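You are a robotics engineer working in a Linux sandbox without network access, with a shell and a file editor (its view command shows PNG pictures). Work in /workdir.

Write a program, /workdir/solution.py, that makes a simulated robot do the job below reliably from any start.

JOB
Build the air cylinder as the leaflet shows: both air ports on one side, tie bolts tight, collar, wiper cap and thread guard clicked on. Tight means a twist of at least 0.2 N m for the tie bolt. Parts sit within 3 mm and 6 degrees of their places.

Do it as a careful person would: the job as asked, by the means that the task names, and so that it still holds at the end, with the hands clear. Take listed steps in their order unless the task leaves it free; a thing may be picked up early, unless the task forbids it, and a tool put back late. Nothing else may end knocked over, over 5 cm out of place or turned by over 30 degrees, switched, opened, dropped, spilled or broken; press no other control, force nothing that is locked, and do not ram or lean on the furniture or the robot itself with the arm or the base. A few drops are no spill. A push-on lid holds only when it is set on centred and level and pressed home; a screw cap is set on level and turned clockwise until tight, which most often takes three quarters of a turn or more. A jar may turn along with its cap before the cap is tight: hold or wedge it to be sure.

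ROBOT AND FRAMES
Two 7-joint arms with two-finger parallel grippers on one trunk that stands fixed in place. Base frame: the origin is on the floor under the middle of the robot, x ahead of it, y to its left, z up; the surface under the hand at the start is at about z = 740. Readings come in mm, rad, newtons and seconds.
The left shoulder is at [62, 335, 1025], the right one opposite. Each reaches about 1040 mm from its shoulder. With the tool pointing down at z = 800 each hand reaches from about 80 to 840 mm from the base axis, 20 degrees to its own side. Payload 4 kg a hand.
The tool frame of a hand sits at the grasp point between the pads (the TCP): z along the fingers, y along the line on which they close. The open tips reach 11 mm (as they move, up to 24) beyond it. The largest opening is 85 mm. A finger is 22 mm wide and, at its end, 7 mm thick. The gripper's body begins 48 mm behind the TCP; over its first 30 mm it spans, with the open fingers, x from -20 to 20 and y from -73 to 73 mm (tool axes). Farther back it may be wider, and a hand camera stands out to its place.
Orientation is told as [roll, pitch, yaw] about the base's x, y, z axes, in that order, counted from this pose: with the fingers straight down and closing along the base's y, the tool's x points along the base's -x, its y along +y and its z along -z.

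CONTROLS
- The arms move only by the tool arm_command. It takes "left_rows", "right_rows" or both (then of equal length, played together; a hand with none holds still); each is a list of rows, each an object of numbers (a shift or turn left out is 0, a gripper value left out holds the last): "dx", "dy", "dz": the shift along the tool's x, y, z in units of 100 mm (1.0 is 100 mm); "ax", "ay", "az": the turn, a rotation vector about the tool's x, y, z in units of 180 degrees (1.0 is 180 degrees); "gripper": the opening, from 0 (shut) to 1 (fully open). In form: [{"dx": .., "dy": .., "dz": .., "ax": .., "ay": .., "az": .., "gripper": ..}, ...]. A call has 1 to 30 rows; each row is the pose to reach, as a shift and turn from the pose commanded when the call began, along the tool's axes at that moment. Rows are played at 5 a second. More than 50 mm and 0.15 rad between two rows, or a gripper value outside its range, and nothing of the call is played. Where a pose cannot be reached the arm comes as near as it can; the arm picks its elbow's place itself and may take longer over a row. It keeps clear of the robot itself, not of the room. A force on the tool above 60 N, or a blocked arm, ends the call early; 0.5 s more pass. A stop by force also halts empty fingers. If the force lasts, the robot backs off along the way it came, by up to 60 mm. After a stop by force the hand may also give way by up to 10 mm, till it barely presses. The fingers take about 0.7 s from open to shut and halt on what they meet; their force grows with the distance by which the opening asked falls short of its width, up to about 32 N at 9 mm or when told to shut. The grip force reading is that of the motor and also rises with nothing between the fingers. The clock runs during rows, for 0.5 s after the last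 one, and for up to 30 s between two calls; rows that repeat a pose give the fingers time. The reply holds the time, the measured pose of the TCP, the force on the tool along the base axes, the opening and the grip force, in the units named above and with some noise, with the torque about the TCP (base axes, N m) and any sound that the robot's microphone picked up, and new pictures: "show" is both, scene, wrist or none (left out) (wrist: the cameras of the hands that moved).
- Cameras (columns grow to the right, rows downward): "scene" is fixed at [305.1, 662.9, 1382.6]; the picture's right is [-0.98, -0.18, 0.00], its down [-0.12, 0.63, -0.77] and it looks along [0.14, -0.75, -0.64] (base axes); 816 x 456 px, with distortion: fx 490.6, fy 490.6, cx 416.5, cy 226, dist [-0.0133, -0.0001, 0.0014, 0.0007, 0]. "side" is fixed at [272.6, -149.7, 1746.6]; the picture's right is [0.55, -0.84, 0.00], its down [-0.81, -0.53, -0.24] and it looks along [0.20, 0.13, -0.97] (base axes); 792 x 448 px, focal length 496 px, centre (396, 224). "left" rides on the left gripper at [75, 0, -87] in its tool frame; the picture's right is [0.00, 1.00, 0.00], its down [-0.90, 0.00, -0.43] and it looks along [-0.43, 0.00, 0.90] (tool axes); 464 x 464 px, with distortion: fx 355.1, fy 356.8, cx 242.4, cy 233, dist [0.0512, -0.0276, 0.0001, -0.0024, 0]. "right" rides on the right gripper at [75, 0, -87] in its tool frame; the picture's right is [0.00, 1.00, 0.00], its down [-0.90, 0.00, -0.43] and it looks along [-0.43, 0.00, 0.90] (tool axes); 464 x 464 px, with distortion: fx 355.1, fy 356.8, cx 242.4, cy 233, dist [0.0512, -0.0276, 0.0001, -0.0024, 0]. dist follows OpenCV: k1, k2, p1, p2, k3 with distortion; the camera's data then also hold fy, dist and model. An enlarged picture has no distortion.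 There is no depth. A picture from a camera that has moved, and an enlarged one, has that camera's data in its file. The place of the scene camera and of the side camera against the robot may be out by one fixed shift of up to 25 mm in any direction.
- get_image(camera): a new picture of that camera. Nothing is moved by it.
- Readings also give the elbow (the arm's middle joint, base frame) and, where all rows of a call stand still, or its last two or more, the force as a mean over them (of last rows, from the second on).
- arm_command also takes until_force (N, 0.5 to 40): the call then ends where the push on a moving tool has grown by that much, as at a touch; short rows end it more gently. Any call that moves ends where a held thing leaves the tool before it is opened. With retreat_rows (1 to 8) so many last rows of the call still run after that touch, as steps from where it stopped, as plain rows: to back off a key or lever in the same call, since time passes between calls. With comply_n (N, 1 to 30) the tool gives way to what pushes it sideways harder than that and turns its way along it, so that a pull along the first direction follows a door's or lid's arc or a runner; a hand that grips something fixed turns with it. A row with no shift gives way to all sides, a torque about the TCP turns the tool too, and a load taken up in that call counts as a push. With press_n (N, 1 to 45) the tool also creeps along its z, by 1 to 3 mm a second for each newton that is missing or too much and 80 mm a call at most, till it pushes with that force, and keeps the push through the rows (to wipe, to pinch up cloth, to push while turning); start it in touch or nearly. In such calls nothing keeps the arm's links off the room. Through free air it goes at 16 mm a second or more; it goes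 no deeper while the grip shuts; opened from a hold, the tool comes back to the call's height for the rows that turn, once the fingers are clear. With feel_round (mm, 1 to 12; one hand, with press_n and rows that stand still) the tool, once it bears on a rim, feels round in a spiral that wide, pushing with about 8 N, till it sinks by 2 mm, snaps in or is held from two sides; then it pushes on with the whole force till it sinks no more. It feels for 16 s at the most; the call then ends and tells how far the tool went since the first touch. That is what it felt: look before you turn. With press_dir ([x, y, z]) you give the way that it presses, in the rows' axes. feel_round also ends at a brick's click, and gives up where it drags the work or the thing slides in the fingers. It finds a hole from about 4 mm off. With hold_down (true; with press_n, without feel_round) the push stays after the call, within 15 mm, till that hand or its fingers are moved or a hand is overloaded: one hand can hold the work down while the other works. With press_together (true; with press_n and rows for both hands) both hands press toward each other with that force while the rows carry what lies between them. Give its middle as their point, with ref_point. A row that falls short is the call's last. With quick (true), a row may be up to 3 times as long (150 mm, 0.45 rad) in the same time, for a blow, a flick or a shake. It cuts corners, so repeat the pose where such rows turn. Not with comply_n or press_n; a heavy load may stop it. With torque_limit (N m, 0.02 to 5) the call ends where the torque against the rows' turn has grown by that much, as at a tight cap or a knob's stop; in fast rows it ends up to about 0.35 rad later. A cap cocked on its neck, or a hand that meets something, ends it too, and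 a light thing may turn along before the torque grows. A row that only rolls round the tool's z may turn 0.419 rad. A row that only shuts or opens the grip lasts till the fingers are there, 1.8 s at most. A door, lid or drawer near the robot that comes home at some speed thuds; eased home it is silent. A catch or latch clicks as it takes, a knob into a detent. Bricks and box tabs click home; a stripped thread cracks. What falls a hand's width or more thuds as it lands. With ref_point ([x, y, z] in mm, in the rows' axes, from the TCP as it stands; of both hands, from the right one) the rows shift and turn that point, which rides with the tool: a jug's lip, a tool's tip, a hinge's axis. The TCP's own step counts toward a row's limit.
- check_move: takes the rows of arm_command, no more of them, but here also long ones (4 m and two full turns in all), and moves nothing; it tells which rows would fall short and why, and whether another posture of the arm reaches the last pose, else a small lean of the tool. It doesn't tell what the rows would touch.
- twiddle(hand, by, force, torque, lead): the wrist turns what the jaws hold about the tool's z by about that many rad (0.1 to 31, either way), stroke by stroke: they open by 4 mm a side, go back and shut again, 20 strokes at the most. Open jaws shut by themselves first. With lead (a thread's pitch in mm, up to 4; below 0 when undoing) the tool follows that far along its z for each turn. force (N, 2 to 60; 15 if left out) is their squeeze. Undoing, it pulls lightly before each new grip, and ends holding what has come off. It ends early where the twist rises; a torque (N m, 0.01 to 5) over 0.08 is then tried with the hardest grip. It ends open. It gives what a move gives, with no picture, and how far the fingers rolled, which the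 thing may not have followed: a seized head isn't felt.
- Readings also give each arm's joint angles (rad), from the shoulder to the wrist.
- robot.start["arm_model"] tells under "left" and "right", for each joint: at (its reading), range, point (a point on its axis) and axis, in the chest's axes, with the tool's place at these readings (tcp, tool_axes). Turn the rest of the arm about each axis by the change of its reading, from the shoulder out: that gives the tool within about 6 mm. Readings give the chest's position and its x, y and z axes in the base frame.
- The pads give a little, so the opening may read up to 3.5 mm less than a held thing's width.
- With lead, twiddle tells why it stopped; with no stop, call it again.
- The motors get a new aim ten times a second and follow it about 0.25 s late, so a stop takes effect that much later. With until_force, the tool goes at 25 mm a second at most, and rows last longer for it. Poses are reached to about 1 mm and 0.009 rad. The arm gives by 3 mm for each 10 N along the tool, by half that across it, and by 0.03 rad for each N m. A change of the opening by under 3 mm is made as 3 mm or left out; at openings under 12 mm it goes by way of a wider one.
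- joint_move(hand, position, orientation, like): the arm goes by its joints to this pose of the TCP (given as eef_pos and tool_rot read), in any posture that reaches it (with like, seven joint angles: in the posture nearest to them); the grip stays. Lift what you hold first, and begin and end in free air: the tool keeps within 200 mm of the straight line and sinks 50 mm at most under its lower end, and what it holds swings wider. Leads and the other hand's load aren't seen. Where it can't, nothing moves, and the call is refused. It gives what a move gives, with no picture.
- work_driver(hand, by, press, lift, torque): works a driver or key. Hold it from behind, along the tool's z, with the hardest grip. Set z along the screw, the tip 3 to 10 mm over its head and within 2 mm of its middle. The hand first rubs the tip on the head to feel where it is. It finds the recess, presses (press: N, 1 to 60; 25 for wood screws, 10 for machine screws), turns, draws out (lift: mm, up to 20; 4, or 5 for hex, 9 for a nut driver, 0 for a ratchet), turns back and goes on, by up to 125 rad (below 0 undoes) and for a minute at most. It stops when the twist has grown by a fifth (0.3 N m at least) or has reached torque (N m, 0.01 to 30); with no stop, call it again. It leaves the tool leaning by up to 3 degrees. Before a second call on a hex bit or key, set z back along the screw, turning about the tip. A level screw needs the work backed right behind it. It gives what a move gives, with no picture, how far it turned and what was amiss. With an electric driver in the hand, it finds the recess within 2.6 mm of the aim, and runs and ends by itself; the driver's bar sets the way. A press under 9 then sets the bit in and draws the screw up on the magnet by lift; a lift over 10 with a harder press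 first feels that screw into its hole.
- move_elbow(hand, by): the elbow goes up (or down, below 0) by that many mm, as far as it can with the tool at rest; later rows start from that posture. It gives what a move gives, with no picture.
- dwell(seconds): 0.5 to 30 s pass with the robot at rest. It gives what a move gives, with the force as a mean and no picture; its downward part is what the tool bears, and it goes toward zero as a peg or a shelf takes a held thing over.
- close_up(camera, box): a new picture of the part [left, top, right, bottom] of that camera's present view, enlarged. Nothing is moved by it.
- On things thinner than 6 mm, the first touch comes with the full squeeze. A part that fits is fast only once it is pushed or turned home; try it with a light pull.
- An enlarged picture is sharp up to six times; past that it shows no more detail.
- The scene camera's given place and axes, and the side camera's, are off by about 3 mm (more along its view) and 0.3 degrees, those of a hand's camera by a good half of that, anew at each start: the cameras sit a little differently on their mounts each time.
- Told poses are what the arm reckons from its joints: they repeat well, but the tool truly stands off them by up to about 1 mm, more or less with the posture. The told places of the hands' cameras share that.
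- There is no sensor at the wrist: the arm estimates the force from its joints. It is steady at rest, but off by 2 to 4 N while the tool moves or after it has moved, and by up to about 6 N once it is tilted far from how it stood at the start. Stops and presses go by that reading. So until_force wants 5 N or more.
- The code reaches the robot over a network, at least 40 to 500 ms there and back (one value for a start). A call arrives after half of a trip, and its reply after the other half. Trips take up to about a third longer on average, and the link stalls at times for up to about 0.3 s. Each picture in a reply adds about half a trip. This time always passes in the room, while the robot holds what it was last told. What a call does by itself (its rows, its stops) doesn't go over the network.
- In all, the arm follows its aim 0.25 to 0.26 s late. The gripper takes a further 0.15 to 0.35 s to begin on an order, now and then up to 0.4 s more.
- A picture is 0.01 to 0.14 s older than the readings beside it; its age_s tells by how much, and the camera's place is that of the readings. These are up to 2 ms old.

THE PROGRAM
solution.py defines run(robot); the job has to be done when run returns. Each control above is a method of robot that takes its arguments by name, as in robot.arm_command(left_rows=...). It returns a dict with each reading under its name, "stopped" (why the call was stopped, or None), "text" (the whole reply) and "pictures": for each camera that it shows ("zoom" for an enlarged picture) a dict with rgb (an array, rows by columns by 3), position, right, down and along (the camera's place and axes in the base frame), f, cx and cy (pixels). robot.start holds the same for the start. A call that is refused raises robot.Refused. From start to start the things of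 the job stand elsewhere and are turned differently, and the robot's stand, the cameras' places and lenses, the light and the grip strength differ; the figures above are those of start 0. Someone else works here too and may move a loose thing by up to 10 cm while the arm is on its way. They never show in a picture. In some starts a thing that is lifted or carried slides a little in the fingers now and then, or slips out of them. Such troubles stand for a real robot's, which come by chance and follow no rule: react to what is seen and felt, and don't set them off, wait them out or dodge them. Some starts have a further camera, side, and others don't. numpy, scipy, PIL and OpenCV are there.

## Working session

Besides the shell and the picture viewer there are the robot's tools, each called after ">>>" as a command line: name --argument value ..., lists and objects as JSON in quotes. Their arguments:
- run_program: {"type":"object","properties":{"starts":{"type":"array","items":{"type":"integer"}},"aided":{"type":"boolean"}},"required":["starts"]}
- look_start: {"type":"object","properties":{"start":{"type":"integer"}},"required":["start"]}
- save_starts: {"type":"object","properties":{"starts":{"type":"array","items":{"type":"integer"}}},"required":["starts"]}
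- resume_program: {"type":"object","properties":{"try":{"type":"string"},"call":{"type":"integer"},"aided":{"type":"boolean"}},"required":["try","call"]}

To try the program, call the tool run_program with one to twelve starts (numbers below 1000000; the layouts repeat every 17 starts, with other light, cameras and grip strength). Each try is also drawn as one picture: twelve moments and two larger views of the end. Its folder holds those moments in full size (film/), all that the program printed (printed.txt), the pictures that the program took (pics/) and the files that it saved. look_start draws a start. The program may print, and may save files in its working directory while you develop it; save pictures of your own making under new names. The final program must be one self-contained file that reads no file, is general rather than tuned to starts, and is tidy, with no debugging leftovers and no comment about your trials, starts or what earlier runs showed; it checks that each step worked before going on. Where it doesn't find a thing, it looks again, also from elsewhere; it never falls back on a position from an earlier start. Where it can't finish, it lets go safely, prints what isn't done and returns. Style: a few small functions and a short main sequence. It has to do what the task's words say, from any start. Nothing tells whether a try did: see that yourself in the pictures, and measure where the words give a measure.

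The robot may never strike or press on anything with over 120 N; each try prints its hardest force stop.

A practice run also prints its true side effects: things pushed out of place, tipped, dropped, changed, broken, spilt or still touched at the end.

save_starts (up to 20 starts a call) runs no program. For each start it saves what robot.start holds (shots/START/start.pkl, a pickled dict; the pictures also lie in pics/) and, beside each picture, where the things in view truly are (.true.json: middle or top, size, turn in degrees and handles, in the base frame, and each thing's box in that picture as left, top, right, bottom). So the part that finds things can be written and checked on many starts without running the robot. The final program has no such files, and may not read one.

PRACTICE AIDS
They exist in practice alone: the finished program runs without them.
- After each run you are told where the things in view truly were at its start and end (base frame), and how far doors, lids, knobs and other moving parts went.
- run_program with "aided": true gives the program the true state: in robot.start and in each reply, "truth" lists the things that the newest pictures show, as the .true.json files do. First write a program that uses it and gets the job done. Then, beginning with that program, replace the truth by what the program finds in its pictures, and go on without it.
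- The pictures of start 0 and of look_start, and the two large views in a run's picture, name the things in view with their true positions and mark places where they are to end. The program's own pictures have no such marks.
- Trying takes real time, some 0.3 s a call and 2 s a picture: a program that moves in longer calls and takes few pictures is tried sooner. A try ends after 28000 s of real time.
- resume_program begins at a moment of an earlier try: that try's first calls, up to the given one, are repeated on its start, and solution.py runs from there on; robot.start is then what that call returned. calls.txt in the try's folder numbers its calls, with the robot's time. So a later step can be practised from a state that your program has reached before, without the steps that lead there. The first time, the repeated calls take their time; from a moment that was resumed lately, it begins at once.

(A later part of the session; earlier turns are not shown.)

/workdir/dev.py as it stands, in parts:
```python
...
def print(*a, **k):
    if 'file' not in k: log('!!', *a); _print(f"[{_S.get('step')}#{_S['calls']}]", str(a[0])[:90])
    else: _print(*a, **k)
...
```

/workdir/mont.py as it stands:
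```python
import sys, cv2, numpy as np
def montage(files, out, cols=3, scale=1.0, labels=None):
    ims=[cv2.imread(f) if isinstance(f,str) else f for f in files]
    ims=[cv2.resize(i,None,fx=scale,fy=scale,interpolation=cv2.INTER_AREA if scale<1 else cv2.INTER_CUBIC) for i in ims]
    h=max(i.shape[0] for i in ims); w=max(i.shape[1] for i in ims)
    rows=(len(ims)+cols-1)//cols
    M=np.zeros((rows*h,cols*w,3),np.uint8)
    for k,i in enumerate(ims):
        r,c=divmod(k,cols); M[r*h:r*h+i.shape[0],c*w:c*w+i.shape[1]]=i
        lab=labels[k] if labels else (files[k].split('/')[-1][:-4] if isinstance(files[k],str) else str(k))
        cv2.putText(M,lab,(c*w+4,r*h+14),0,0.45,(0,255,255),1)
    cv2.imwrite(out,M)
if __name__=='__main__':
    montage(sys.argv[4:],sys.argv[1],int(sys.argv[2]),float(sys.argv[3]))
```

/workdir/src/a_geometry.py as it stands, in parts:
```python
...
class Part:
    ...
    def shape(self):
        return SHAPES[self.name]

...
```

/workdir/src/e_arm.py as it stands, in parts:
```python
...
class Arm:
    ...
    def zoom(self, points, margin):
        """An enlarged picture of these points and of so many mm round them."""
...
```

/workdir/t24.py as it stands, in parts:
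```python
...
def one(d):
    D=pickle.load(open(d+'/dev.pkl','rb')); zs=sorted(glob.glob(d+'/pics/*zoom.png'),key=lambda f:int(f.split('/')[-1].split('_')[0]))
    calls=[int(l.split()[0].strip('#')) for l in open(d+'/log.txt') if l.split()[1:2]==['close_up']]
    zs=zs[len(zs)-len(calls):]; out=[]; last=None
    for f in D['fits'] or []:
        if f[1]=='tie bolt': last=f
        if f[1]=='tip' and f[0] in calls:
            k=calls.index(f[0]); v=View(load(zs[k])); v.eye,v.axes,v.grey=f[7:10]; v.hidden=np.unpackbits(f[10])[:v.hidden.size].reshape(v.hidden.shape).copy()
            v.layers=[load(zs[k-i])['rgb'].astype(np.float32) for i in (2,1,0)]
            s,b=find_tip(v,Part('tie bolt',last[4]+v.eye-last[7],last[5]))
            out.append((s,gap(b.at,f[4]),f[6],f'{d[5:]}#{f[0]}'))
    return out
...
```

```bash
cd /workdir && cat src/h_job.py
```

```text
# ---------------------------------------------------------------- the job

# The steps of the leaflet: each part, and where it sits above the underside of the base.
STACK = (('barrel seal', 34), ('bumper ring', 40), ('piston rod', 24.5), ('piston seal', 53.7), ('guide ring', 63),
         ('magnet ring', 73), ('piston seal', 81), ('piston disc', 89.7), ('collar', 98), ('barrel', 38),
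         ('stepped seal', 128), ('head', 131))
TOP = (('guide bush', 152), ('wiper cap', 169), ('thread guard', 185))
CROSSWISE = (0, 2, 1, 3)  # the corners of the head, in the order in which their bolts are worked on
BOLT_START = 30           # the height of a bolt's tip where its thread takes
RUN_DOWN = 33.5           # how far a bolt turns until it is about to bear on the head
TIGHT = 0.32              # N m
ATTEMPTS = 10


def seat(bench, name, height, corner=None):
    """The pose that a part is to have on the cylinder."""
    anchor = bench.anchor()
    place = np.zeros(3) if corner is None else rz(corner * np.pi / 2) @ HOLE
    return Part(name, np.append(anchor.point(place)[:2], bench.base.at[2] + height), anchor.Q)


def seated(part, goal, tolerance=1):
    twist = abs(heading(part.Q @ goal.Q.T)) if part.shape.plate else 0
    return max(abs(part.at[2] - goal.at[2]) / 3, gap(part.at, goal.at) / 5, tilt(part.Q) / 0.08, twist / 0.022) < tolerance


def over_seat(view, home):
    """The pose at or above its seat in which the view shows a part best, and the score.

    A short part may hang askew, and a wide ring may also have slid off the axis and dipped into what is below.
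    """
    def settle(guesses, reach):
        part = max((judge(view, guess, reach) for guess in guesses), key=lambda t: t[0])[1]
        at, Q, _ = view.fit(part.gauge, part.at, part.Q, 1, (0.4, 0.4, 2, 0.03, 0.03, 0.03))
        sunk = home.at[2] - at[2] + part.shape.radius * tilt(Q)
        score, part = judge(view, Part(home.name, at, Q), 0)
        return score * (sunk < 2.5 + slack or tilt(Q) < 0.08), part

    slack = 12 if RECIPES[home.name].inside else 0
    found = [settle([home.raised(h) for h in np.arange(-3, 48, 1.5)], 0.7)]
    if found[0][0] < (0.4 if slack else 0.25) and home.shape.height < 20:
        askew = product(range(-6, 10, 3) if slack else range(0, 44, 3), range(0, slack + 1, 4), SPINS[::3], (0.15, 0.3))
        found.append(settle([Part(home.name, home.at + rz(a) @ [-off, 0, h + slope * home.shape.radius], rz(a) @ ry(slope))
                             for h, off, a, slope in askew], 2.5))
    return max(found, key=lambda t: t[0])


def inspect(cell, goal):
    """Looks for a part on the cylinder, from a second side unless it is seen in the pose that `goal()` gives."""
    face, yaws, found = goal().shape.face[2] * UP, SPINS, [(0.3 if goal().gauge is KNOB else 0.18, None)]
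    for _ in range(2):
        arm = view_cylinder(cell, cell.arms, goal().at + face + 10 * UP, yaws)
        home = goal()
        view = arm.zoom(np.vstack([home.showpiece(), home.raised(45).showpiece()]), 6)
        score, part = over_seat(view.hide(cell.bench.in_front_of(None, (home.at + face)[2] + 2)), home)
        found.append((score * (1.3 if seated(part, home) else 1), part))
        if score > found[0][0] and seated(part, home):
            break
        yaws = yaws[np.cos(yaws - heading(arm.R @ DOWN)) < 0.4]
    return max(found, key=lambda t: t[0])[1]


def trace(cell, goal):
    """Looks for a part on the cylinder, and all the way up the rod if it is one that may jam there."""
    snug = 0 < goal().shape.profile[:, 0].min() < 9
    for lift in np.arange(0, cell.bench.summit() - goal().at[2], 50) if snug else [0]:
        part = inspect(cell, lambda: goal().raised(lift))
        if part:
            return part
    return None


def gather(arm, tips):
    """Closes the fingers round the barrel seal, with their tips kept at one point, which pushes it onto the axis."""
    start, R = arm.aim
    arm.move(tips - tip(OPEN) * R[:, 2], step=3, touch=6)
    for opening in range(OPEN - 4, 52, -4):
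        arm.move(tips - tip(opening) * R[:, 2], opening=opening)
    arm.grip(70)
    arm.move(start, step=8)


def press_home(cell, part, home, force):
    """Pushes a part down with the tips of the fingers, which straddle the rod; one of them meets its high side."""
    opening, top = 2 * part.shape.face[0] + 2.3, part.shape.height
    above, wide = part.at[2] - home.at[2] + 20, OPEN if part.name == 'barrel seal' else opening + 11
    hand, spins = cloud(wide, opening), np.array([rz(a) for a in SPINS])
    relief, options = cell.bench.relief(cell.bench.flush_with(part)), []
    for arm, lean in product(cell.arms, (0, 0.3, -0.3, 0.56, -0.56, 0.7, -0.7)):
        R = spins @ tool(0, lean)
        at = home.at + top * UP - R @ [11 * np.sign(lean), 0, tip(opening)]
        costs = effort(arm, relief, at, R, hand, above) + cell.change_over(arm) + 40 * abs(spins[..., 0] @ part.Q[:, 2])
        options.append((costs.min(), arm, at[costs.argmin()], R[costs.argmin()]))
    cost, arm, at, R = min(options, key=lambda t: t[0])
    if np.isfinite(cost):
        cell.travel(arm, at + above * UP, R, wide)
        if part.name == 'barrel seal':
            gather(arm, at + tip(opening) * R[:, 2] - (top - 1.5) * UP)
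        arm.grip(opening)
        arm.move(at - 3 * UP, step=3, touch=6)
        arm.press(force)
        arm.rise(15)
        arm.grip(opening + 11)


def best_plan(cell, parts, goal, entry):
    """The plan for that one of the parts which is best brought to the goal, and the part. A fallen one comes first."""
    options = [(plan_carry(cell, part, goal, entry, RECIPES[part.name]), part) for part in parts]
    return min(options, key=lambda t: t[0].cost + 12 * t[1].upright)


def fetch(cell, goal, astray=None):
    """Carries a loose part to the cylinder; by way of the table if it has fallen over, or if one arm can't.

    `astray` is a part that sits badly on the cylinder, and is to be set on anew.
    """
    bench, name, entry = cell.bench, goal().name, cell.bench.summit()
    if not astray and name in bench.missing():
        raise Trouble(f'a {name} is not found')
    seen = astray and astray.shape.colour is not METAL and examine(cell, name, astray.middle)[1]
    if seen and np.linalg.norm(seen.middle - astray.middle) < 12:
        astray = seen
    for detours_left in (2, 1, 0):
        plan, part = best_plan(cell, [astray] if astray else [p for p in bench.loose if p.name == name], goal(), entry)
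        bar = plan.cost + 8 if not part.upright and name != 'tie bolt' else plan.cost - 6
        if astray and plan.cost < 8 or bar < 2 or not detours_left:
            break
        detour, spot = plan_aside(cell, part)
        if detour.cost + 12 * (not spot or not spot.upright) >= bar:
            break
        set_aside(cell, part, detour, spot)
        astray = None
    if plan.arm is None:
        if part.shape.reversible and tilt(part.Q) > 1.3:
            part.at, part.Q = part.reversed()
        raise Trouble(f'no arm can bring the {name} to the cylinder')
    if cell.witness is not plan.arm:
        view_cylinder(cell, [plan.arm], bench.anchor().point([0, 0, 40]))
    pick(cell, part, plan)
    put(cell, plan, goal, entry)


def reject(cell, part):
    """Takes a part off that sits in its place but does not click, and notes that it is upside down."""
    plan, spot = plan_aside(cell, part)
    if plan.arm is None:
        raise Trouble(f'no arm can take the {part.name} off')
    set_aside(cell, part, plan, spot)
    spot.at, spot.Q = spot.reversed()


def mount(cell, attempt, name, height, corner=None):
    """Sets one part in its place and checks that it sits there."""
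    def goal():
        return seat(cell.bench, name, height, corner)

    def clicked():
        return RECIPES[name].clicks and any('snap' in arm.sounds for arm in cell.arms)

    def home(part, tolerance=1):
        return seated(part, goal(), tolerance) and (clicked() or not RECIPES[name].clicks)

    part = trace(cell, goal) if attempt else None
    if not clicked() and (part is None or attempt % 2 == 0 and not home(part)):
        if attempt and part is None:
            retrieve(cell, name)
        if part and part.shape.reversible and seated(part, goal()):
            reject(cell, part)
            part = None
        fetch(cell, goal, part)
        part = inspect(cell, goal)
    if part and name != 'tie bolt' and not home(part, 0.55 if RECIPES[name].inside else 1):
        press_home(cell, part, goal(), min(CLICK + 3 * attempt, 40))
        part = inspect(cell, goal)
    if part is None:
        raise Trouble(f'the {name} is not seen on the cylinder')
    if not home(part):
        raise Trouble(f'the {name} is not home')
    cell.bench.built.append(Part(name, goal().at, rz(heading(part.Q))))
    for arm in cell.arms:
        arm.sounds = ''


def screw(cell, bolt, angle):
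    """Turns a bolt clockwise by `angle`, or until it is tight. Returns how far it went and whether it is tight."""
    grasp, spins = upright_grasp('tie bolt', 0, 151, 24.8), np.array([rz(a) for a in SPINS])
    at, R = tool_pose(grasp, bolt, spins)
    relief = cell.bench.relief([bolt] + cell.bench.flush_with(bolt))
    costs = np.array([effort(arm, relief, at, R, cloud(38, 24.6), 30) + cell.change_over(arm)
                      + arm.strain(at, rz(1.3) @ R) + arm.strain(at, rz(-1.3) @ R) for arm in cell.arms])
    i, k = np.unravel_index(costs.argmin(), costs.shape)
    arm = cell.arms[i]
    cell.travel(arm, at[k] + 30 * UP, R[k], 38)
    locate_cylinder(cell, arm)
    knob = tool_pose(grasp, bolt)[0]
    if arm.move(knob, step=4, touch=6) and arm.at[2] > knob[2] + 2.5:
        raise arm.mishap('the fingers do not get down round the knob')
    turned, stopped = 0, ''
    while angle - turned > 0.2 and not stopped:
        reply = cell.robot.twiddle(hand=arm.hand, by=float(min(angle - turned, 31)), force=25, torque=TIGHT, lead=1)
        turned, stopped = turned + reply['fingers rolled'], arm.read(reply)
        bolt.at = bolt.at - reply['fingers rolled'] / (2 * np.pi) * UP
    arm.rise(25)
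    return turned, 'torque' in stopped


def tighten(cell, attempt):
    """Runs the bolts down, then goes round them crosswise until none of them gives any more."""
    bolts = [part for part in cell.bench.built if part.name == 'tie bolt']
    for bolt in bolts:
        left = RUN_DOWN - (cell.bench.base.at[2] + BOLT_START - bolt.at[2]) * 2 * np.pi
        if left > 1:
            screw(cell, bolt, left)
    for _ in range(8):
        results = [screw(cell, bolt, 2.5) for bolt in bolts]
        if all(tight and turned < 1 for turned, tight in results):
            return
    raise Trouble('the bolts do not get tight')


def get_ready(cell, attempt):
    """Finds the parts, calibrates the cameras, and brings the base within reach of both arms if it is far off."""
    for arm in cell.arms:
        arm.read(cell.robot.move_elbow(hand=arm.hand, by=100))
    survey(cell, attempt)
    for name in cell.bench.missing() * bool(cell.bench.built):
        retrieve(cell, name)
    if cell.bench.missing():
        raise Trouble('not found: ' + ', '.join(cell.bench.missing()))
    for arm in cell.arms[::-1]:
        if not arm.correction.any():
            calibrate(cell, arm)
    base = cell.bench.base
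    if remoteness(cell, base.at) > 80:
        plan, spot = plan_aside(cell, base)
        if plan.arm and remoteness(cell, spot.at) < remoteness(cell, base.at) - 50:
            set_aside(cell, base, plan, spot)


def persist(cell, task, *args):
    """Carries out a task. After a trouble it empties the hand, looks the bench over, and tries again."""
    for attempt in range(ATTEMPTS):
        try:
            put_back(cell)
            if attempt and task is not get_ready:
                survey(cell, attempt - 1)
            return task(cell, attempt, *args)
        except cell.faults as fault:
            print(f'Trouble: {fault}')
    raise Trouble('it went wrong too often')


def leave(cell):
    """Lets go of whatever is held, and takes the hands clear."""
    for step in (put_back, set_down, Cell.park):
        try:
            step(cell)
        except cell.faults as fault:
            print(f'Trouble: {fault}')


def run(robot):
    cell = Cell(robot)
    steps = [('find the parts', get_ready)]
    steps += [(f'mount the {name}', mount, name, height) for name, height in STACK]
    steps += [(f'set in tie bolt {k + 1}', mount, 'tie bolt', BOLT_START, corner) for k, corner in enumerate(CROSSWISE)]
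    steps += [('tighten the tie bolts', tighten)]
    steps += [(f'mount the {name}', mount, name, height) for name, height in TOP]
    try:
        while steps:
            persist(cell, *steps[0][1:])
            steps.pop(0)
        print('The cylinder is assembled.')
    except Trouble:
        print('Not done: ' + '; '.join(step[0] for step in steps))
    finally:
        leave(cell)
```

```bash
cd /workdir && cat > endm.py <<'EOF'
import sys,glob,cv2,numpy as np
b=sys.argv[1]
ims=[]
for d in sorted(glob.glob(f'runs/{b}_start*')):
    z=sorted(glob.glob(d+'/pics/*zoom.png'),key=lambda p:int(p.split('/')[-1].split('_')[0]))[-1]
    im=cv2.imread(z); h,w=im.shape[:2]; s=380/max(h,w)
    im=cv2.resize(im,(int(w*s),int(h*s)),interpolation=cv2.INTER_AREA)
    c=np.zeros((380,380,3),np.uint8); c[:im.shape[0],:im.shape[1]]=im
    cv2.putText(c,d.split('start')[1],(5,20),0,0.7,(0,0,255),2)
    ims.append(c)
while len(ims)%4: ims.append(np.zeros_like(ims[0]))
cv2.imwrite('m1.png',np.vstack([np.hstack(ims[i:i+4]) for i in range(0,len(ims),4)]))
EOF
python3 endm.py 060; cat runs/060_start131/printed.txt
```

```text
Trouble: the magnet ring slipped out of the fingers
Trouble: a magnet ring is not found
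Trouble: a magnet ring is not found
Trouble: a magnet ring is not found
Trouble: a magnet ring is not found
Trouble: a magnet ring is not found
Trouble: a magnet ring is not found
Trouble: a magnet ring is not found
Trouble: the magnet ring is not where it was
Trouble: a magnet ring is not found
Not done: mount the magnet ring; mount the piston seal; mount the piston disc; mount the collar; mount the barrel; mount the stepped seal; mount the head; set in tie bolt 1; set in tie bolt 2; set in tie bolt 3; set in tie bolt 4; tighten the tie bolts; mount the guide bush; mount the wiper cap; mount the thread guard
```

View /workdir/m1.png

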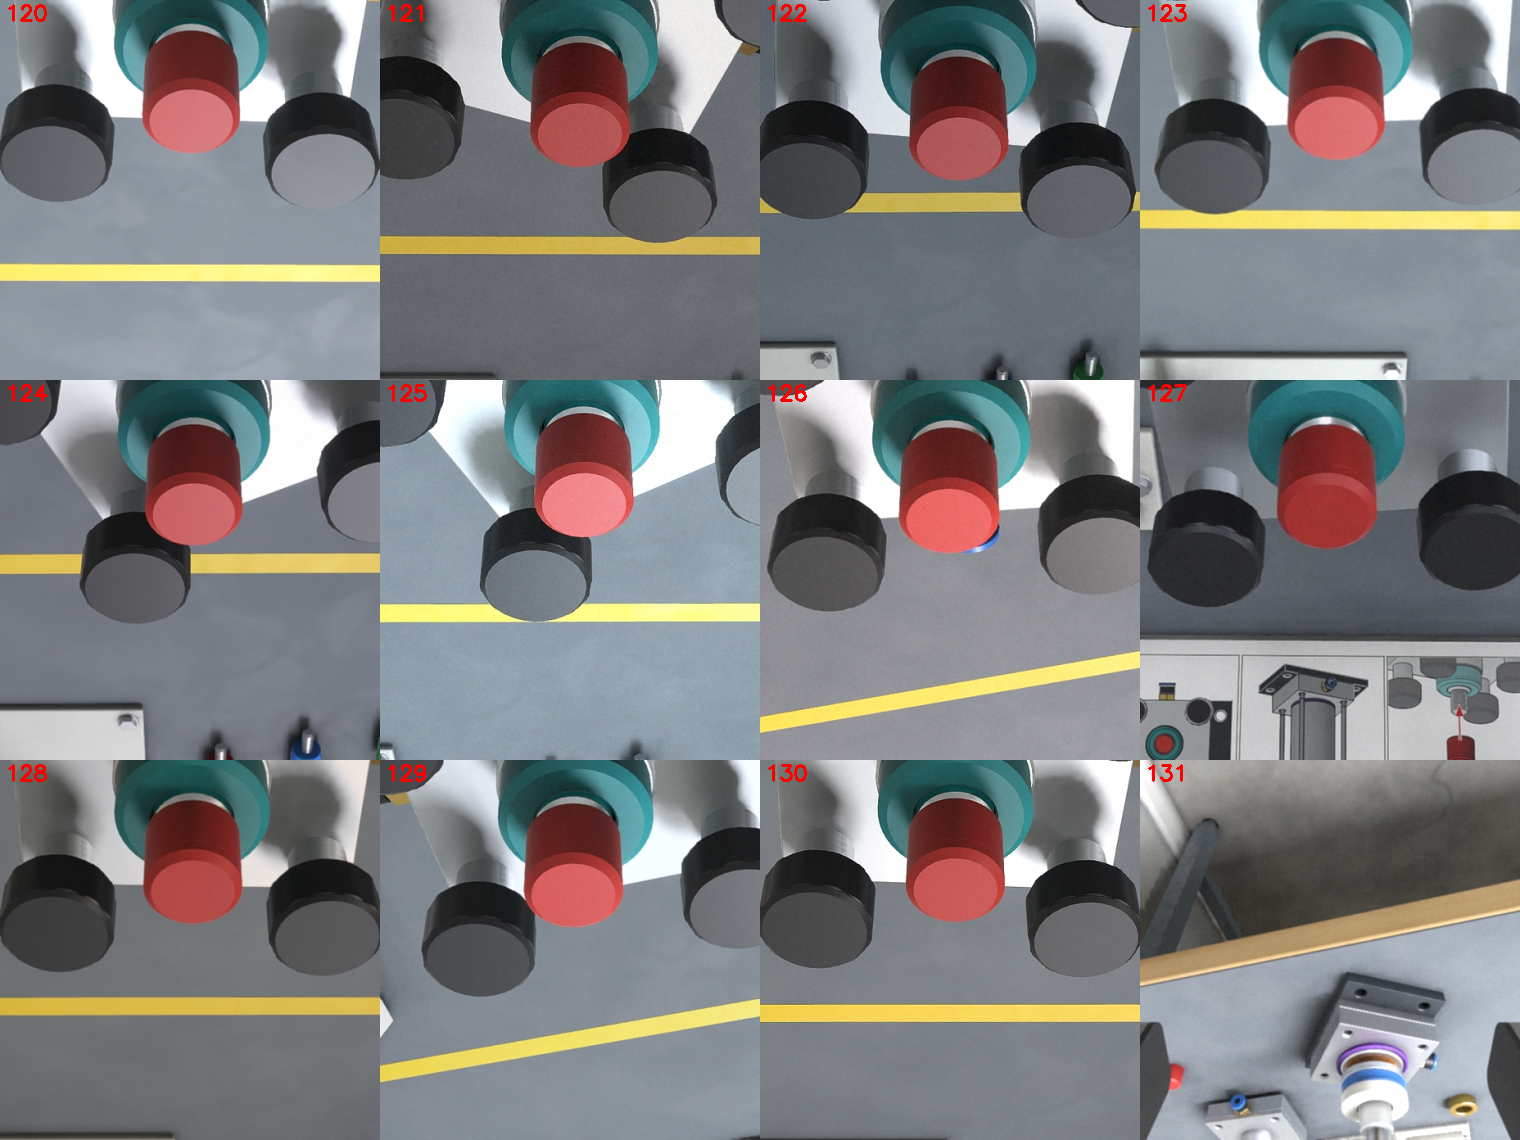

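```bash
cd /workdir && python3 - <<'EOF'
import glob,cv2,numpy as np
print(cv2.imread('runs/060_start120/film.png').shape, cv2.imread(sorted(glob.glob('runs/060_start120/film/11*'))[0]).shape)
EOF
wc -l runs/060_start131/calls.txt; sed -n 1,400p runs/060_start131/calls.txt | cut -c1-170 | awk 'NR>200 && NR<290'
```

```text
(1000, 1280, 3) (400, 640, 3)
821 runs/060_start131/calls.txt
201 490.3 s arm_command
202 490.4 s close_up
203 491.9 s arm_command
204 495.1 s joint_move
205 502.2 s arm_command
206 502.3 s close_up
207 503.4 s arm_command
208 506.4 s arm_command
209 508.4 s arm_command
210 510.1 s arm_command
211 511.5 s arm_command
212 512.9 s arm_command
213 515.1 s arm_command
214 516.1 s arm_command
215 519.2 s joint_move
216 520.8 s arm_command
217 523.7 s joint_move
218 524.6 s arm_command
219 524.7 s get_image
220 527.4 s joint_move
221 528.4 s arm_command
222 528.5 s get_image
223 531.7 s joint_move
224 532.7 s arm_command
225 532.8 s get_image
226 537.1 s joint_move
227 538.0 s arm_command
228 541.2 s joint_move
229 542.3 s arm_command
230 542.5 s get_image
231 545.0 s joint_move
232 546.0 s arm_command
233 546.0 s get_image
234 548.9 s joint_move
235 549.9 s arm_command
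236 550.0 s get_image
237 556.4 s joint_move
238 559.1 s arm_command
239 559.2 s close_up
240 559.4 s close_up
241 562.2 s arm_command
242 569.9 s joint_move
243 572.7 s arm_command
244 572.7 s close_up
245 572.9 s close_up
246 575.9 s arm_command
247 584.8 s joint_move
248 586.8 s arm_command
249 586.8 s close_up
250 587.9 s arm_command
251 596.3 s joint_move
252 598.3 s arm_command
253 598.4 s close_up
254 599.5 s arm_command
255 602.7 s joint_move
256 605.4 s arm_command
257 605.5 s close_up
258 609.1 s arm_command
259 613.1 s joint_move
260 615.9 s arm_command
261 616.0 s close_up
262 617.3 s arm_command
263 630.8 s joint_move
264 633.6 s arm_command
265 633.7 s close_up
266 635.0 s arm_command
267 642.1 s joint_move
268 644.4 s arm_command
269 644.5 s close_up
270 648.3 s arm_command
271 656.0 s joint_move
272 657.8 s arm_command
273 657.9 s close_up
274 659.0 s arm_command
275 668.4 s joint_move
276 669.8 s arm_command
277 669.9 s close_up
278 671.0 s arm_command
279 676.0 s joint_move
280 678.7 s arm_command
281 678.8 s close_up
282 682.4 s arm_command
283 689.5 s joint_move
284 690.5 s arm_command
285 693.1 s joint_move
286 694.1 s arm_command
287 694.2 s get_image
288 696.5 s joint_move
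289 697.5 s arm_command
```

View /workdir/runs/060_start131/film.png

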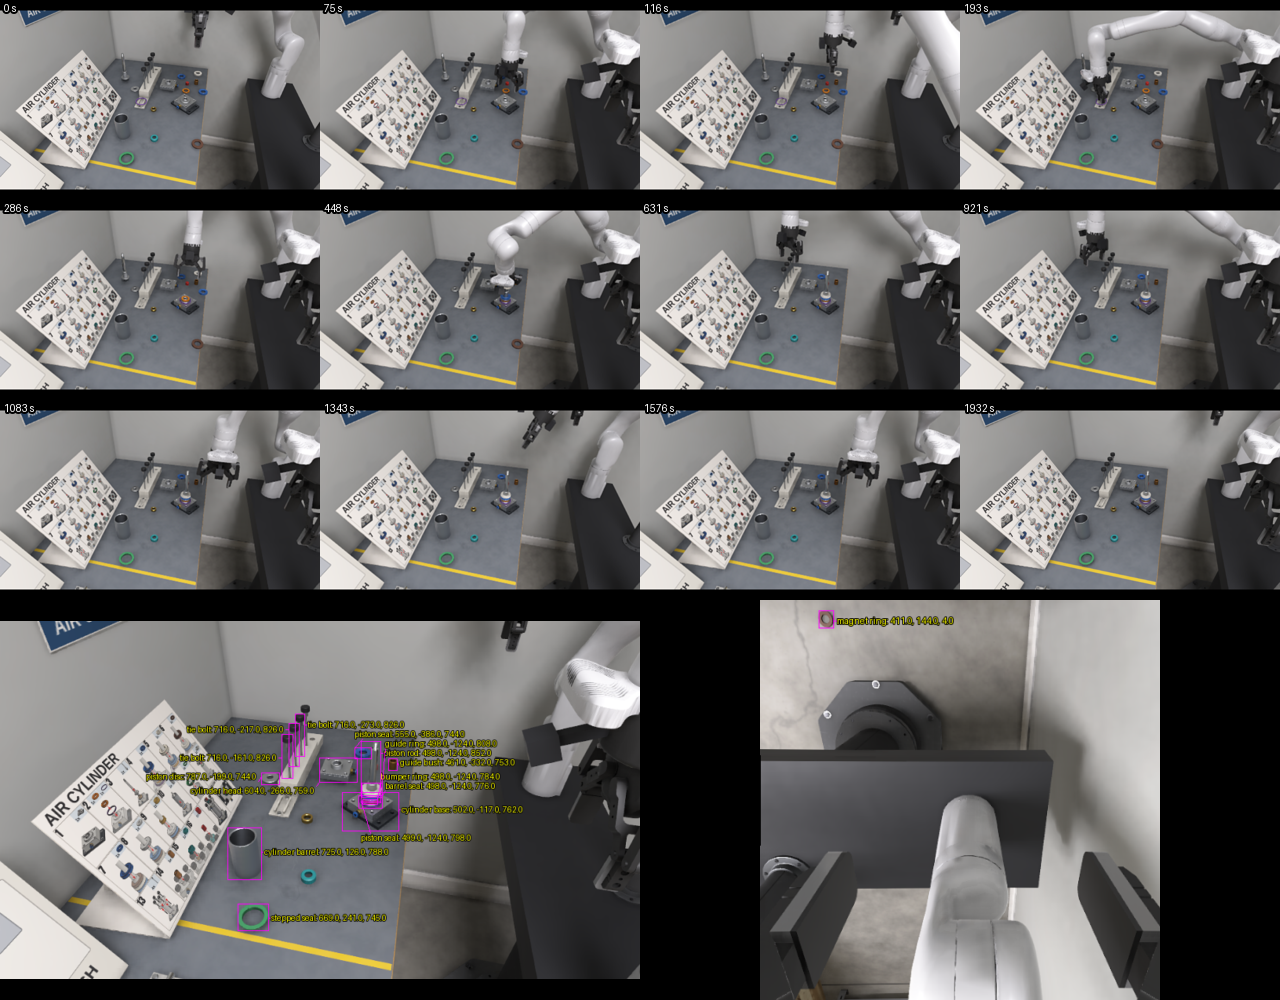

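```bash
cd /workdir && cat src/g_moves.py
```

```text
# ---------------------------------------------------------------- moving and looking

class Cell:
    """The robot at its bench. One arm works at a time while the other one rests."""

    def __init__(self, robot):
        self.robot, self.bench = robot, Bench()
        self.arms = Arm(robot, 'left'), Arm(robot, 'right')
        self.faults = Trouble, robot.Refused, ValueError  # the last one from a fit that has nothing to go by
        self.views = []      # those of the last survey
        self.witness = None  # the arm that last located the cylinder; the two arms reckon a little differently

    def change_over(self, arm):
        return 0.5 * (gap(arm.at, arm.rest) < 10)

    def park(self, but=None):
        for arm in self.arms[::-1]:
            if arm is not but and gap(arm.at, arm.rest) > 10:
                self.swing(arm, arm.rest, tool(np.pi), None if arm.load else OPEN)

    def travel(self, arm, at, R, opening=None):
        self.park(but=arm)
        self.swing(arm, at, R, opening)

    def swing(self, arm, at, R, opening):
        """Goes up, across by the joints on a path that is clear, and carefully down to a pose."""
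        relief = self.bench.relief()
        points = np.vstack([cloud(OPEN, 0)[0][::3], *(arm.load.solids() if arm.load else [])])

        def route(at, R, floor, inward):
            way = way_up(arm, at, R, points, floor)
            top, tipped = way[-1]
            inside = top + inward * unit(([400, 0, 0] - top) * [1, 1, 0])
            return (way[-1:] if np.allclose(tipped, R) else way) + [(inside, tipped)] * (inward > 0)

        for floor, inward in ((CRUISE, 0), (CRUISE + 40, 0), (CRUISE + 40, 60), (CRUISE + 80, 90)):
            for stop, tipped in route(*arm.aim, floor, inward):
                if np.linalg.norm(stop - arm.at) > 3:
                    arm.move(stop, tipped)
            *down, top = route(at, R, floor, inward)
            if relief.crowding(placed(points, *arm.poses(np.linspace(arm.joints, arm.posture(*top), 24)))).max() < 1:
                break
        arm.jump(*top, arm.posture(*top))
        for pose in down[::-1] + [(at, R)]:
            if arm.move(*pose, touch=12, opening=opening):
                raise arm.mishap('something is in the way of the hand')


def survey(cell, count):
    """Pictures the bench from above with both hands, and takes note of what stands where.

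    Surveys in a row are made from different places, and every other one trusts nothing that was found before.
    """
    R, views, shift = tool(np.pi, -0.445), [], ((0, 0), (-50, 60), (20, -50))[count % 3]
    cell.park()
    for arm, places in zip(cell.arms, (((450, 180), (700, 180), (450, -80)), ((700, -100), (720, -360), (450, -350)))):
        for place in places:
            at = np.append(np.add(place, shift), 1190) - R @ CAMERA
            cell.travel(arm, at, arm.within_reach(at, R), OPEN)
            views.append(arm.picture())
        arm.grey = np.median([view.grey for view in views[-3:]], 0)
    cell.views = views
    cell.bench.update(views, afresh=count % 2)


def examine(cell, name, near):
    """Looks at a place from three sides, and then more closely if the part is small.

    Returns how well the part is seen there, and the part in whatever pose it has, or None.
    """
    arms, best, part = cell.arms, 0, None
    for reach, distances in ((130, (300, 340, 380)), (35, (240, 280, 330, 380)))[:1 if name not in SMALL else 2]:
        views = []
        for _ in range(3):
            cost, arm, at, R = plan_look(cell, arms, near, SPINS, (0.1, 0.3, -0.1, -0.3), distances, views)
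            if np.isfinite(cost):
                cell.travel(arm, at, R, OPEN)
                arms, views = [arm], views + [arm.zoom(near[None], reach)]
        score, seen = cell.bench.identify(views, name, near) if views else (0, None)
        if score < 0.22:
            break
        best, part, near = max(best, score), seen, seen.middle
    return best, part


def retrieve(cell, name):
    """Finds out where and how the loose parts of this name lie, after one may have been dropped or knocked over.

    A faint sighting only counts if no better one turns up.
    """
    def note(score, part):
        if score > 0.33:
            bench.add(part)
        elif part:
            faint.append((score, part))

    bench, faint = cell.bench, []
    for part in [part for part in bench.loose if part.name == name and part.gauge is not KNOB]:
        bench.remove(part)
        score, seen = examine(cell, name, part.middle)
        note(score, (seen or part).like(part))
    for near in bench.hints(cell.views, name) if name in bench.missing() else []:
        if name in bench.missing():
            note(*examine(cell, name, near))
    for _, part in sorted(faint, key=lambda t: -t[0]):
        if name in bench.missing() and all(gap(p.middle, part.middle) > 10 for p in bench.loose if p.name == name):
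            bench.add(part)


def look(cell, arm, part, reach, play):
    """A close look at a part: its pose, how well that fits, and the picture."""
    view = arm.zoom(part.showpiece(), reach + 4)
    view.hide(cell.bench.in_front_of(part, part.point([0, 0, part.shape.face[2]])[2]))
    view.hide(arm.held().solids() if arm.load else [])
    at, Q, score = view.fit(part.gauge, part.at, part.Q, reach, play)
    return Part(part.name, at, Q), score, view


def locate_cylinder(cell, arm):
    """Measures where the cylinder stands, if the arm's camera has enough of it in sight."""
    anchor = cell.bench.anchor()
    seen, score, view = look(cell, arm, anchor, 6, (2, 2, 0.4, 0, 0, 0.03))
    if view.in_sight(anchor) > 0.2:
        if score < 0.3:
            raise Trouble('the cylinder does not stand where it stood')
        cell.bench.shift_cylinder(anchor, seen.at, seen.Q)
        cell.witness = arm


def view_cylinder(cell, arms, target, yaws=SPINS):
    """Brings the camera of one of the arms to bear on a point of the cylinder, locates it, and returns that arm."""
    _, arm, at, R = plan_look(cell, arms, target, yaws, (0.3, 0.15, 0.45, 0), (210, 250, 290, 330))
    cell.travel(arm, at, R, OPEN)
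    locate_cylinder(cell, arm)
    return arm


def calibrate(cell, arm):
    """Finds how the arm's camera truly sits on its mount, by looking at one part from four sides."""
    def plan(part):
        return [plan_look(cell, [arm], part.point([0, 0, part.shape.face[2]]), SPINS[6 * k:6 * k + 5], (0, 0.2, -0.2, -0.4),
                          np.array([0, 30, -30, 70]) + (190, 260)[k % 2]) for k in range(4)]

    def misses(x):
        spots = []
        for picture, spot in sightings:
            told, true = View(picture), View(picture, x[:6])
            spots.append(true.eye + true.axes @ told.axes.T @ (spot - told.eye) - x[6:])
        return np.r_[np.ravel(spots) / 0.2, x[:3] / 2, x[3:6] / 0.25, (x[8] - part.point(mark)[2]) / 0.5]

    names = 'base', 'head', 'piston disc', 'guide ring', 'magnet ring'
    parts = [p for p in cell.bench.built + cell.bench.loose if p.name in names]
    part = min(parts, key=lambda p: max(gap(p.at, arm.shoulder), 560) + 150 * (not p.shape.plate))
    mark, sightings, arm.correction = [0, 0, part.shape.face[2]], [], np.zeros(6)
    for cost, _, at, R in plan(part):
        if np.isfinite(cost):
            cell.travel(arm, at, R, OPEN)
            seen, score, view = look(cell, arm, part, 9, (3, 3, 3, 0.003, 0.003, 0.05))
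            if score < 0.2:
                raise Trouble(f'the {part.name} is not where it was')
            sightings.append((view.told, seen.point(mark)))
    if len(sightings) < 3:
        raise Trouble(f'the {part.name} cannot be seen from enough sides')
    arm.correction = least_squares(misses, np.r_[np.zeros(6), sightings[0][1]]).x[:6]


def measure_load(arm):
    """Measures how the held part sits in the fingers."""
    part = arm.held()
    soft = RECIPES[part.name].squeeze and not RECIPES[part.name].inside
    squash = arm.R @ np.diag([1, (arm.width / 2 + 0.4) / part.shape.radius if soft else 1, 1]) @ arm.R.T
    play = (1.5, 1, 1.5, 0, 0, 0) if part.gauge is KNOB else (1.5, 1, 1.5, 0.015, 0.05, 0.015)
    view = arm.zoom(part.showpiece(), 10)
    at, Q, score = view.fit(part.gauge, part.at, squash @ part.Q, 5, play, 4.5, arm.R)
    if score < 0.35:
        at, Q, score = view.fit(part.gauge, part.at, squash @ part.Q, 7, play, 13.5, arm.R)
    if not credible(view, Part(part.name, at, Q), score) and (RECIPES[part.name].squeeze or score < 0.25):
        raise Trouble(f'the {part.name} is not seen in the fingers')
    arm.carry(Part(part.name, at, Rotation.from_matrix(np.linalg.solve(squash, Q)).as_matrix()))
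    if part.gauge is KNOB:
        measure_tip(arm)


def find_tip(view, bolt):
    """The held bolt swung about its knob to where the view shows its tip, and the score."""
    knob = bolt.point([0, 0, GRIP_ON_KNOB])

    def swung(end):
        Q = turn(np.cross(bolt.Q[:, 2], unit(knob - end))) @ bolt.Q
        return knob - GRIP_ON_KNOB * Q[:, 2], Q

    at, Q = swung(view.search(bolt.shape, bolt.at, bolt.Q, 20, pivot=GRIP_ON_KNOB)[0])
    found = []
    for offset in (0, 16, -16):  # one end of the thread is easily taken for the other
        sight = at + offset * Q[:, 2] - view.eye
        guess = view.eye + sight * ((at - view.eye) @ Q[:, 2]) / (sight @ Q[:, 2])
        end, score = view.search(THREAD, *swung(guess), 7, GRIP_ON_KNOB)
        seen = Part(bolt.name, *swung(end))
        goes_on = view.search(STUB, seen.point([0, 0, -16]), seen.Q, 0)[1]
        found.append((score - max(goes_on, 0) / 2, seen))
    return max(found, key=lambda t: t[0])


def measure_tip(arm):
    """Measures where a held bolt points to. Its tip is seen against three backgrounds, lest their edges mislead."""
    (home, R), layers = arm.aim, []
    for shift in sorted((45, -45, 80, -80), key=lambda y: arm.strain(home + y * R[:, 1], R) + abs(y) / 50)[:2] + [0]:
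        arm.move(home + shift * R[:, 1])
        view = arm.zoom(arm.held().point([(0, 0, -10), (0, 0, 20)]), 22)
        layers.append(view.rgb)
    view.layers = layers
    score, bolt = find_tip(view, arm.held())
    if score < 0.2:
        raise Trouble('the tip of the bolt is not seen')
    arm.carry(bolt)


def pick(cell, part, plan):
    """Looks at a part once more from close by, grips it and lifts it."""
    arm, recipe, lift = plan.arm, plan.recipe, clearing(part) * UP
    at, R = tool_pose(plan.grasp, part)
    arm.release = spread(part.name, recipe)
    cell.travel(arm, at + lift, R, arm.release)
    seen, score, view = look(cell, arm, part, 8 if part.upright else 4, (2, 2, 0.2, 0, 0, 0.05 * bool(part.shape.plate)))
    if not credible(view, seen, score) or part.name in SMALL and part.upright and score < 0.33:
        raise Trouble(f'the {part.name} is not where it was')
    part.at, part.Q = seen.at, seen.Q
    at, R = tool_pose(plan.grasp, part)
    into_bore = recipe.inside or recipe.wall
    outward = part.Q[:, 2] * np.sign(part.Q[2, 2]) if into_bore else UP
    arm.move(at + lift - 10 * UP, R)
    for depth in ([-14] if outward[2] < 0.99 else []) + [4 if recipe.inside else 0]:
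        if arm.move(at - depth * outward, step=4, touch=6) and (arm.at - at) @ outward > 2.5:
            raise arm.mishap(f'the fingers do not get down round the {part.name}')
    arm.grip(recipe.squeeze)
    if abs(arm.width - max(recipe.width, recipe.squeeze)) > 2.5 + 0.06 * recipe.width:
        arm.grip(arm.release)
        raise arm.mishap(f'the fingers missed the {part.name}')
    cell.bench.remove(part)
    arm.carry(part)
    arm.hold, arm.source = arm.width, (part, arm.at, arm.R)
    arm.move(at + 20 * UP, step=5)
    arm.move(at + lift, step=15)


def lower(arm, height, slop):
    """Lowers the held part to a height, feeling for the hole if it meets a rim. Tells whether it got near enough."""
    for feel in (False,) if arm.load.name == 'tie bolt' else (False, False, True):
        if feel:
            arm.press(8, feel_round=4)
        arm.move(arm.aim[0] - max(arm.held().at[2] - height, 0) * UP, step=3, touch=6)
        if arm.held().at[2] < height + slop:
            return True
    return False


def put(cell, plan, goal, entry):
    """Lowers the held part from the height `entry` to the pose that `goal()` gives, and lets go of it."""
    arm, recipe, name = plan.arm, plan.recipe, plan.arm.load.name

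    def pose(height):
        return tool_pose(arm.load, goal().raised(height - goal().at[2]), plan.spin)

    on_cylinder = cell.bench.flush_with(goal())
    cell.travel(arm, *pose(entry + 12))
    for _ in range(3):
        if on_cylinder or goal().upright and name in LONG:
            measure_load(arm)
        if on_cylinder:
            locate_cylinder(cell, arm)
        aim = goal().at[2] + recipe.aim + plan.rise
        arm.move(*pose(max(entry, aim) + 5), step=15)
        if lower(arm, aim, recipe.slop + plan.rise / 2):
            break
        arm.rise(entry + 12 - arm.held().at[2])
    else:
        raise Trouble(f'the {name} does not go in')
    if recipe.clicks and not recipe.free:
        arm.press(CLICK)
    arm.let_go()


def set_aside(cell, part, plan, goal):
    """Carries a part to another place on the table."""
    pick(cell, part, plan)
    put(cell, replace(plan, recipe=replace(plan.recipe, aim=-3, slop=8 if goal.upright else 20)), lambda: goal, goal.at[2])
    cell.bench.add(goal if goal.upright else (examine(cell, goal.name, goal.middle)[1] or goal).like(goal))


def put_back(cell):
    """Returns whatever is held to where it was taken from, as it was gripped or else as it has been seen since."""
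    for arm in cell.arms:
        if arm.load:
            part, *gripped = arm.source
            for at, R in (gripped, tool_pose(arm.load, part)):
                cell.travel(arm, at + clearing(part) * UP, R)
                if lower(arm, part.at[2] - 3, 12):
                    break
            cell.bench.add(part)
            arm.let_go()


def set_down(cell):
    """Lowers whatever is still held onto what is below it."""
    for arm in cell.arms:
        if arm.load:
            arm.move(arm.at - (arm.held().at[2] - TABLE) * UP, step=5, touch=6)
            arm.let_go()
```

```bash
cd /workdir && cat runs/060_start126/printed.txt; ls runs/060_start131/pics | grep png | awk -F_ '$1>=195 && $1<=226' | tr '\n' ' '; cat sf.py
```

```text
Trouble: the piston disc slipped out of the fingers
Trouble: the piston disc is not home
Trouble: the piston disc is not home
Trouble: the piston disc is not home
Trouble: the fingers missed the piston disc
Trouble: the piston disc is not home
Trouble: the fingers missed the piston disc
Trouble: the piston disc slipped out of the fingers
The cylinder is assembled.
202_zoom.png 203_zoom.png 208_zoom.png 217_zoom.png 218_zoom.png # show fits: sf.py runs/dir [from] [to] [name]
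import sys,ol,pickle,cv2,numpy as np,glob
from mont import montage
g=ol.src()
def fits(d,lo=0,hi=1e9,name=''):
    D=pickle.load(open(d+'/dev.pkl','rb')); zs=sorted(glob.glob(d+'/pics/*zoom.png'),key=lambda f:int(f.split('/')[-1].split('_')[0]))
    calls=[int(l.split()[0].strip('#')) for l in open(d+'/log.txt') if l.split()[1:2]==['close_up']]
    zs=zs[len(zs)-len(calls):]
    for f in D['fits']:
        if lo<=f[0]<=hi and name in f[1] and f[0] in calls:
            v=g['View'](ol.load(zs[calls.index(f[0])])); v.eye,v.axes,v.grey=f[7:10]; v.hidden=np.unpackbits(f[10])[:v.hidden.size].reshape(v.hidden.shape).copy()
            yield f,v
if __name__=='__main__':
    ims,labs=[],[]
    for spec in sys.argv[1:]:
        a=spec.split(':'); d=glob.glob('runs/'+a[0].replace('_','_*')+'*')[0]
        for f,v in fits(d,int(a[1]) if a[1:] else 0,int(a[2]) if a[2:] else int(a[1]) if a[1:] else 1e9,a[3] if a[3:] else ''):
            im=ol.draw(v,[(g['SHAPES']['tie bolt'] if f[1]=='tip' else g['Part'](f[1],f[4],f[5]).gauge,f[4],f[5],(0,255,0))],1.0)
            cs=cv2.findContours(v.hidden,cv2.RETR_EXTERNAL,cv2.CHAIN_APPROX_SIMPLE)[0]; cv2.drawContours(im,cs,-1,(0,0,255),1)
            ims.append(im); labs.append(f'{a[0]} #{f[0]} {f[1]} {f[6]:.2f}')
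    n=len(ims); montage(ims,'m1.png',min(n,3 if n<=9 else 4),1.0 if n<=9 else 0.8,labs); print(n)
```

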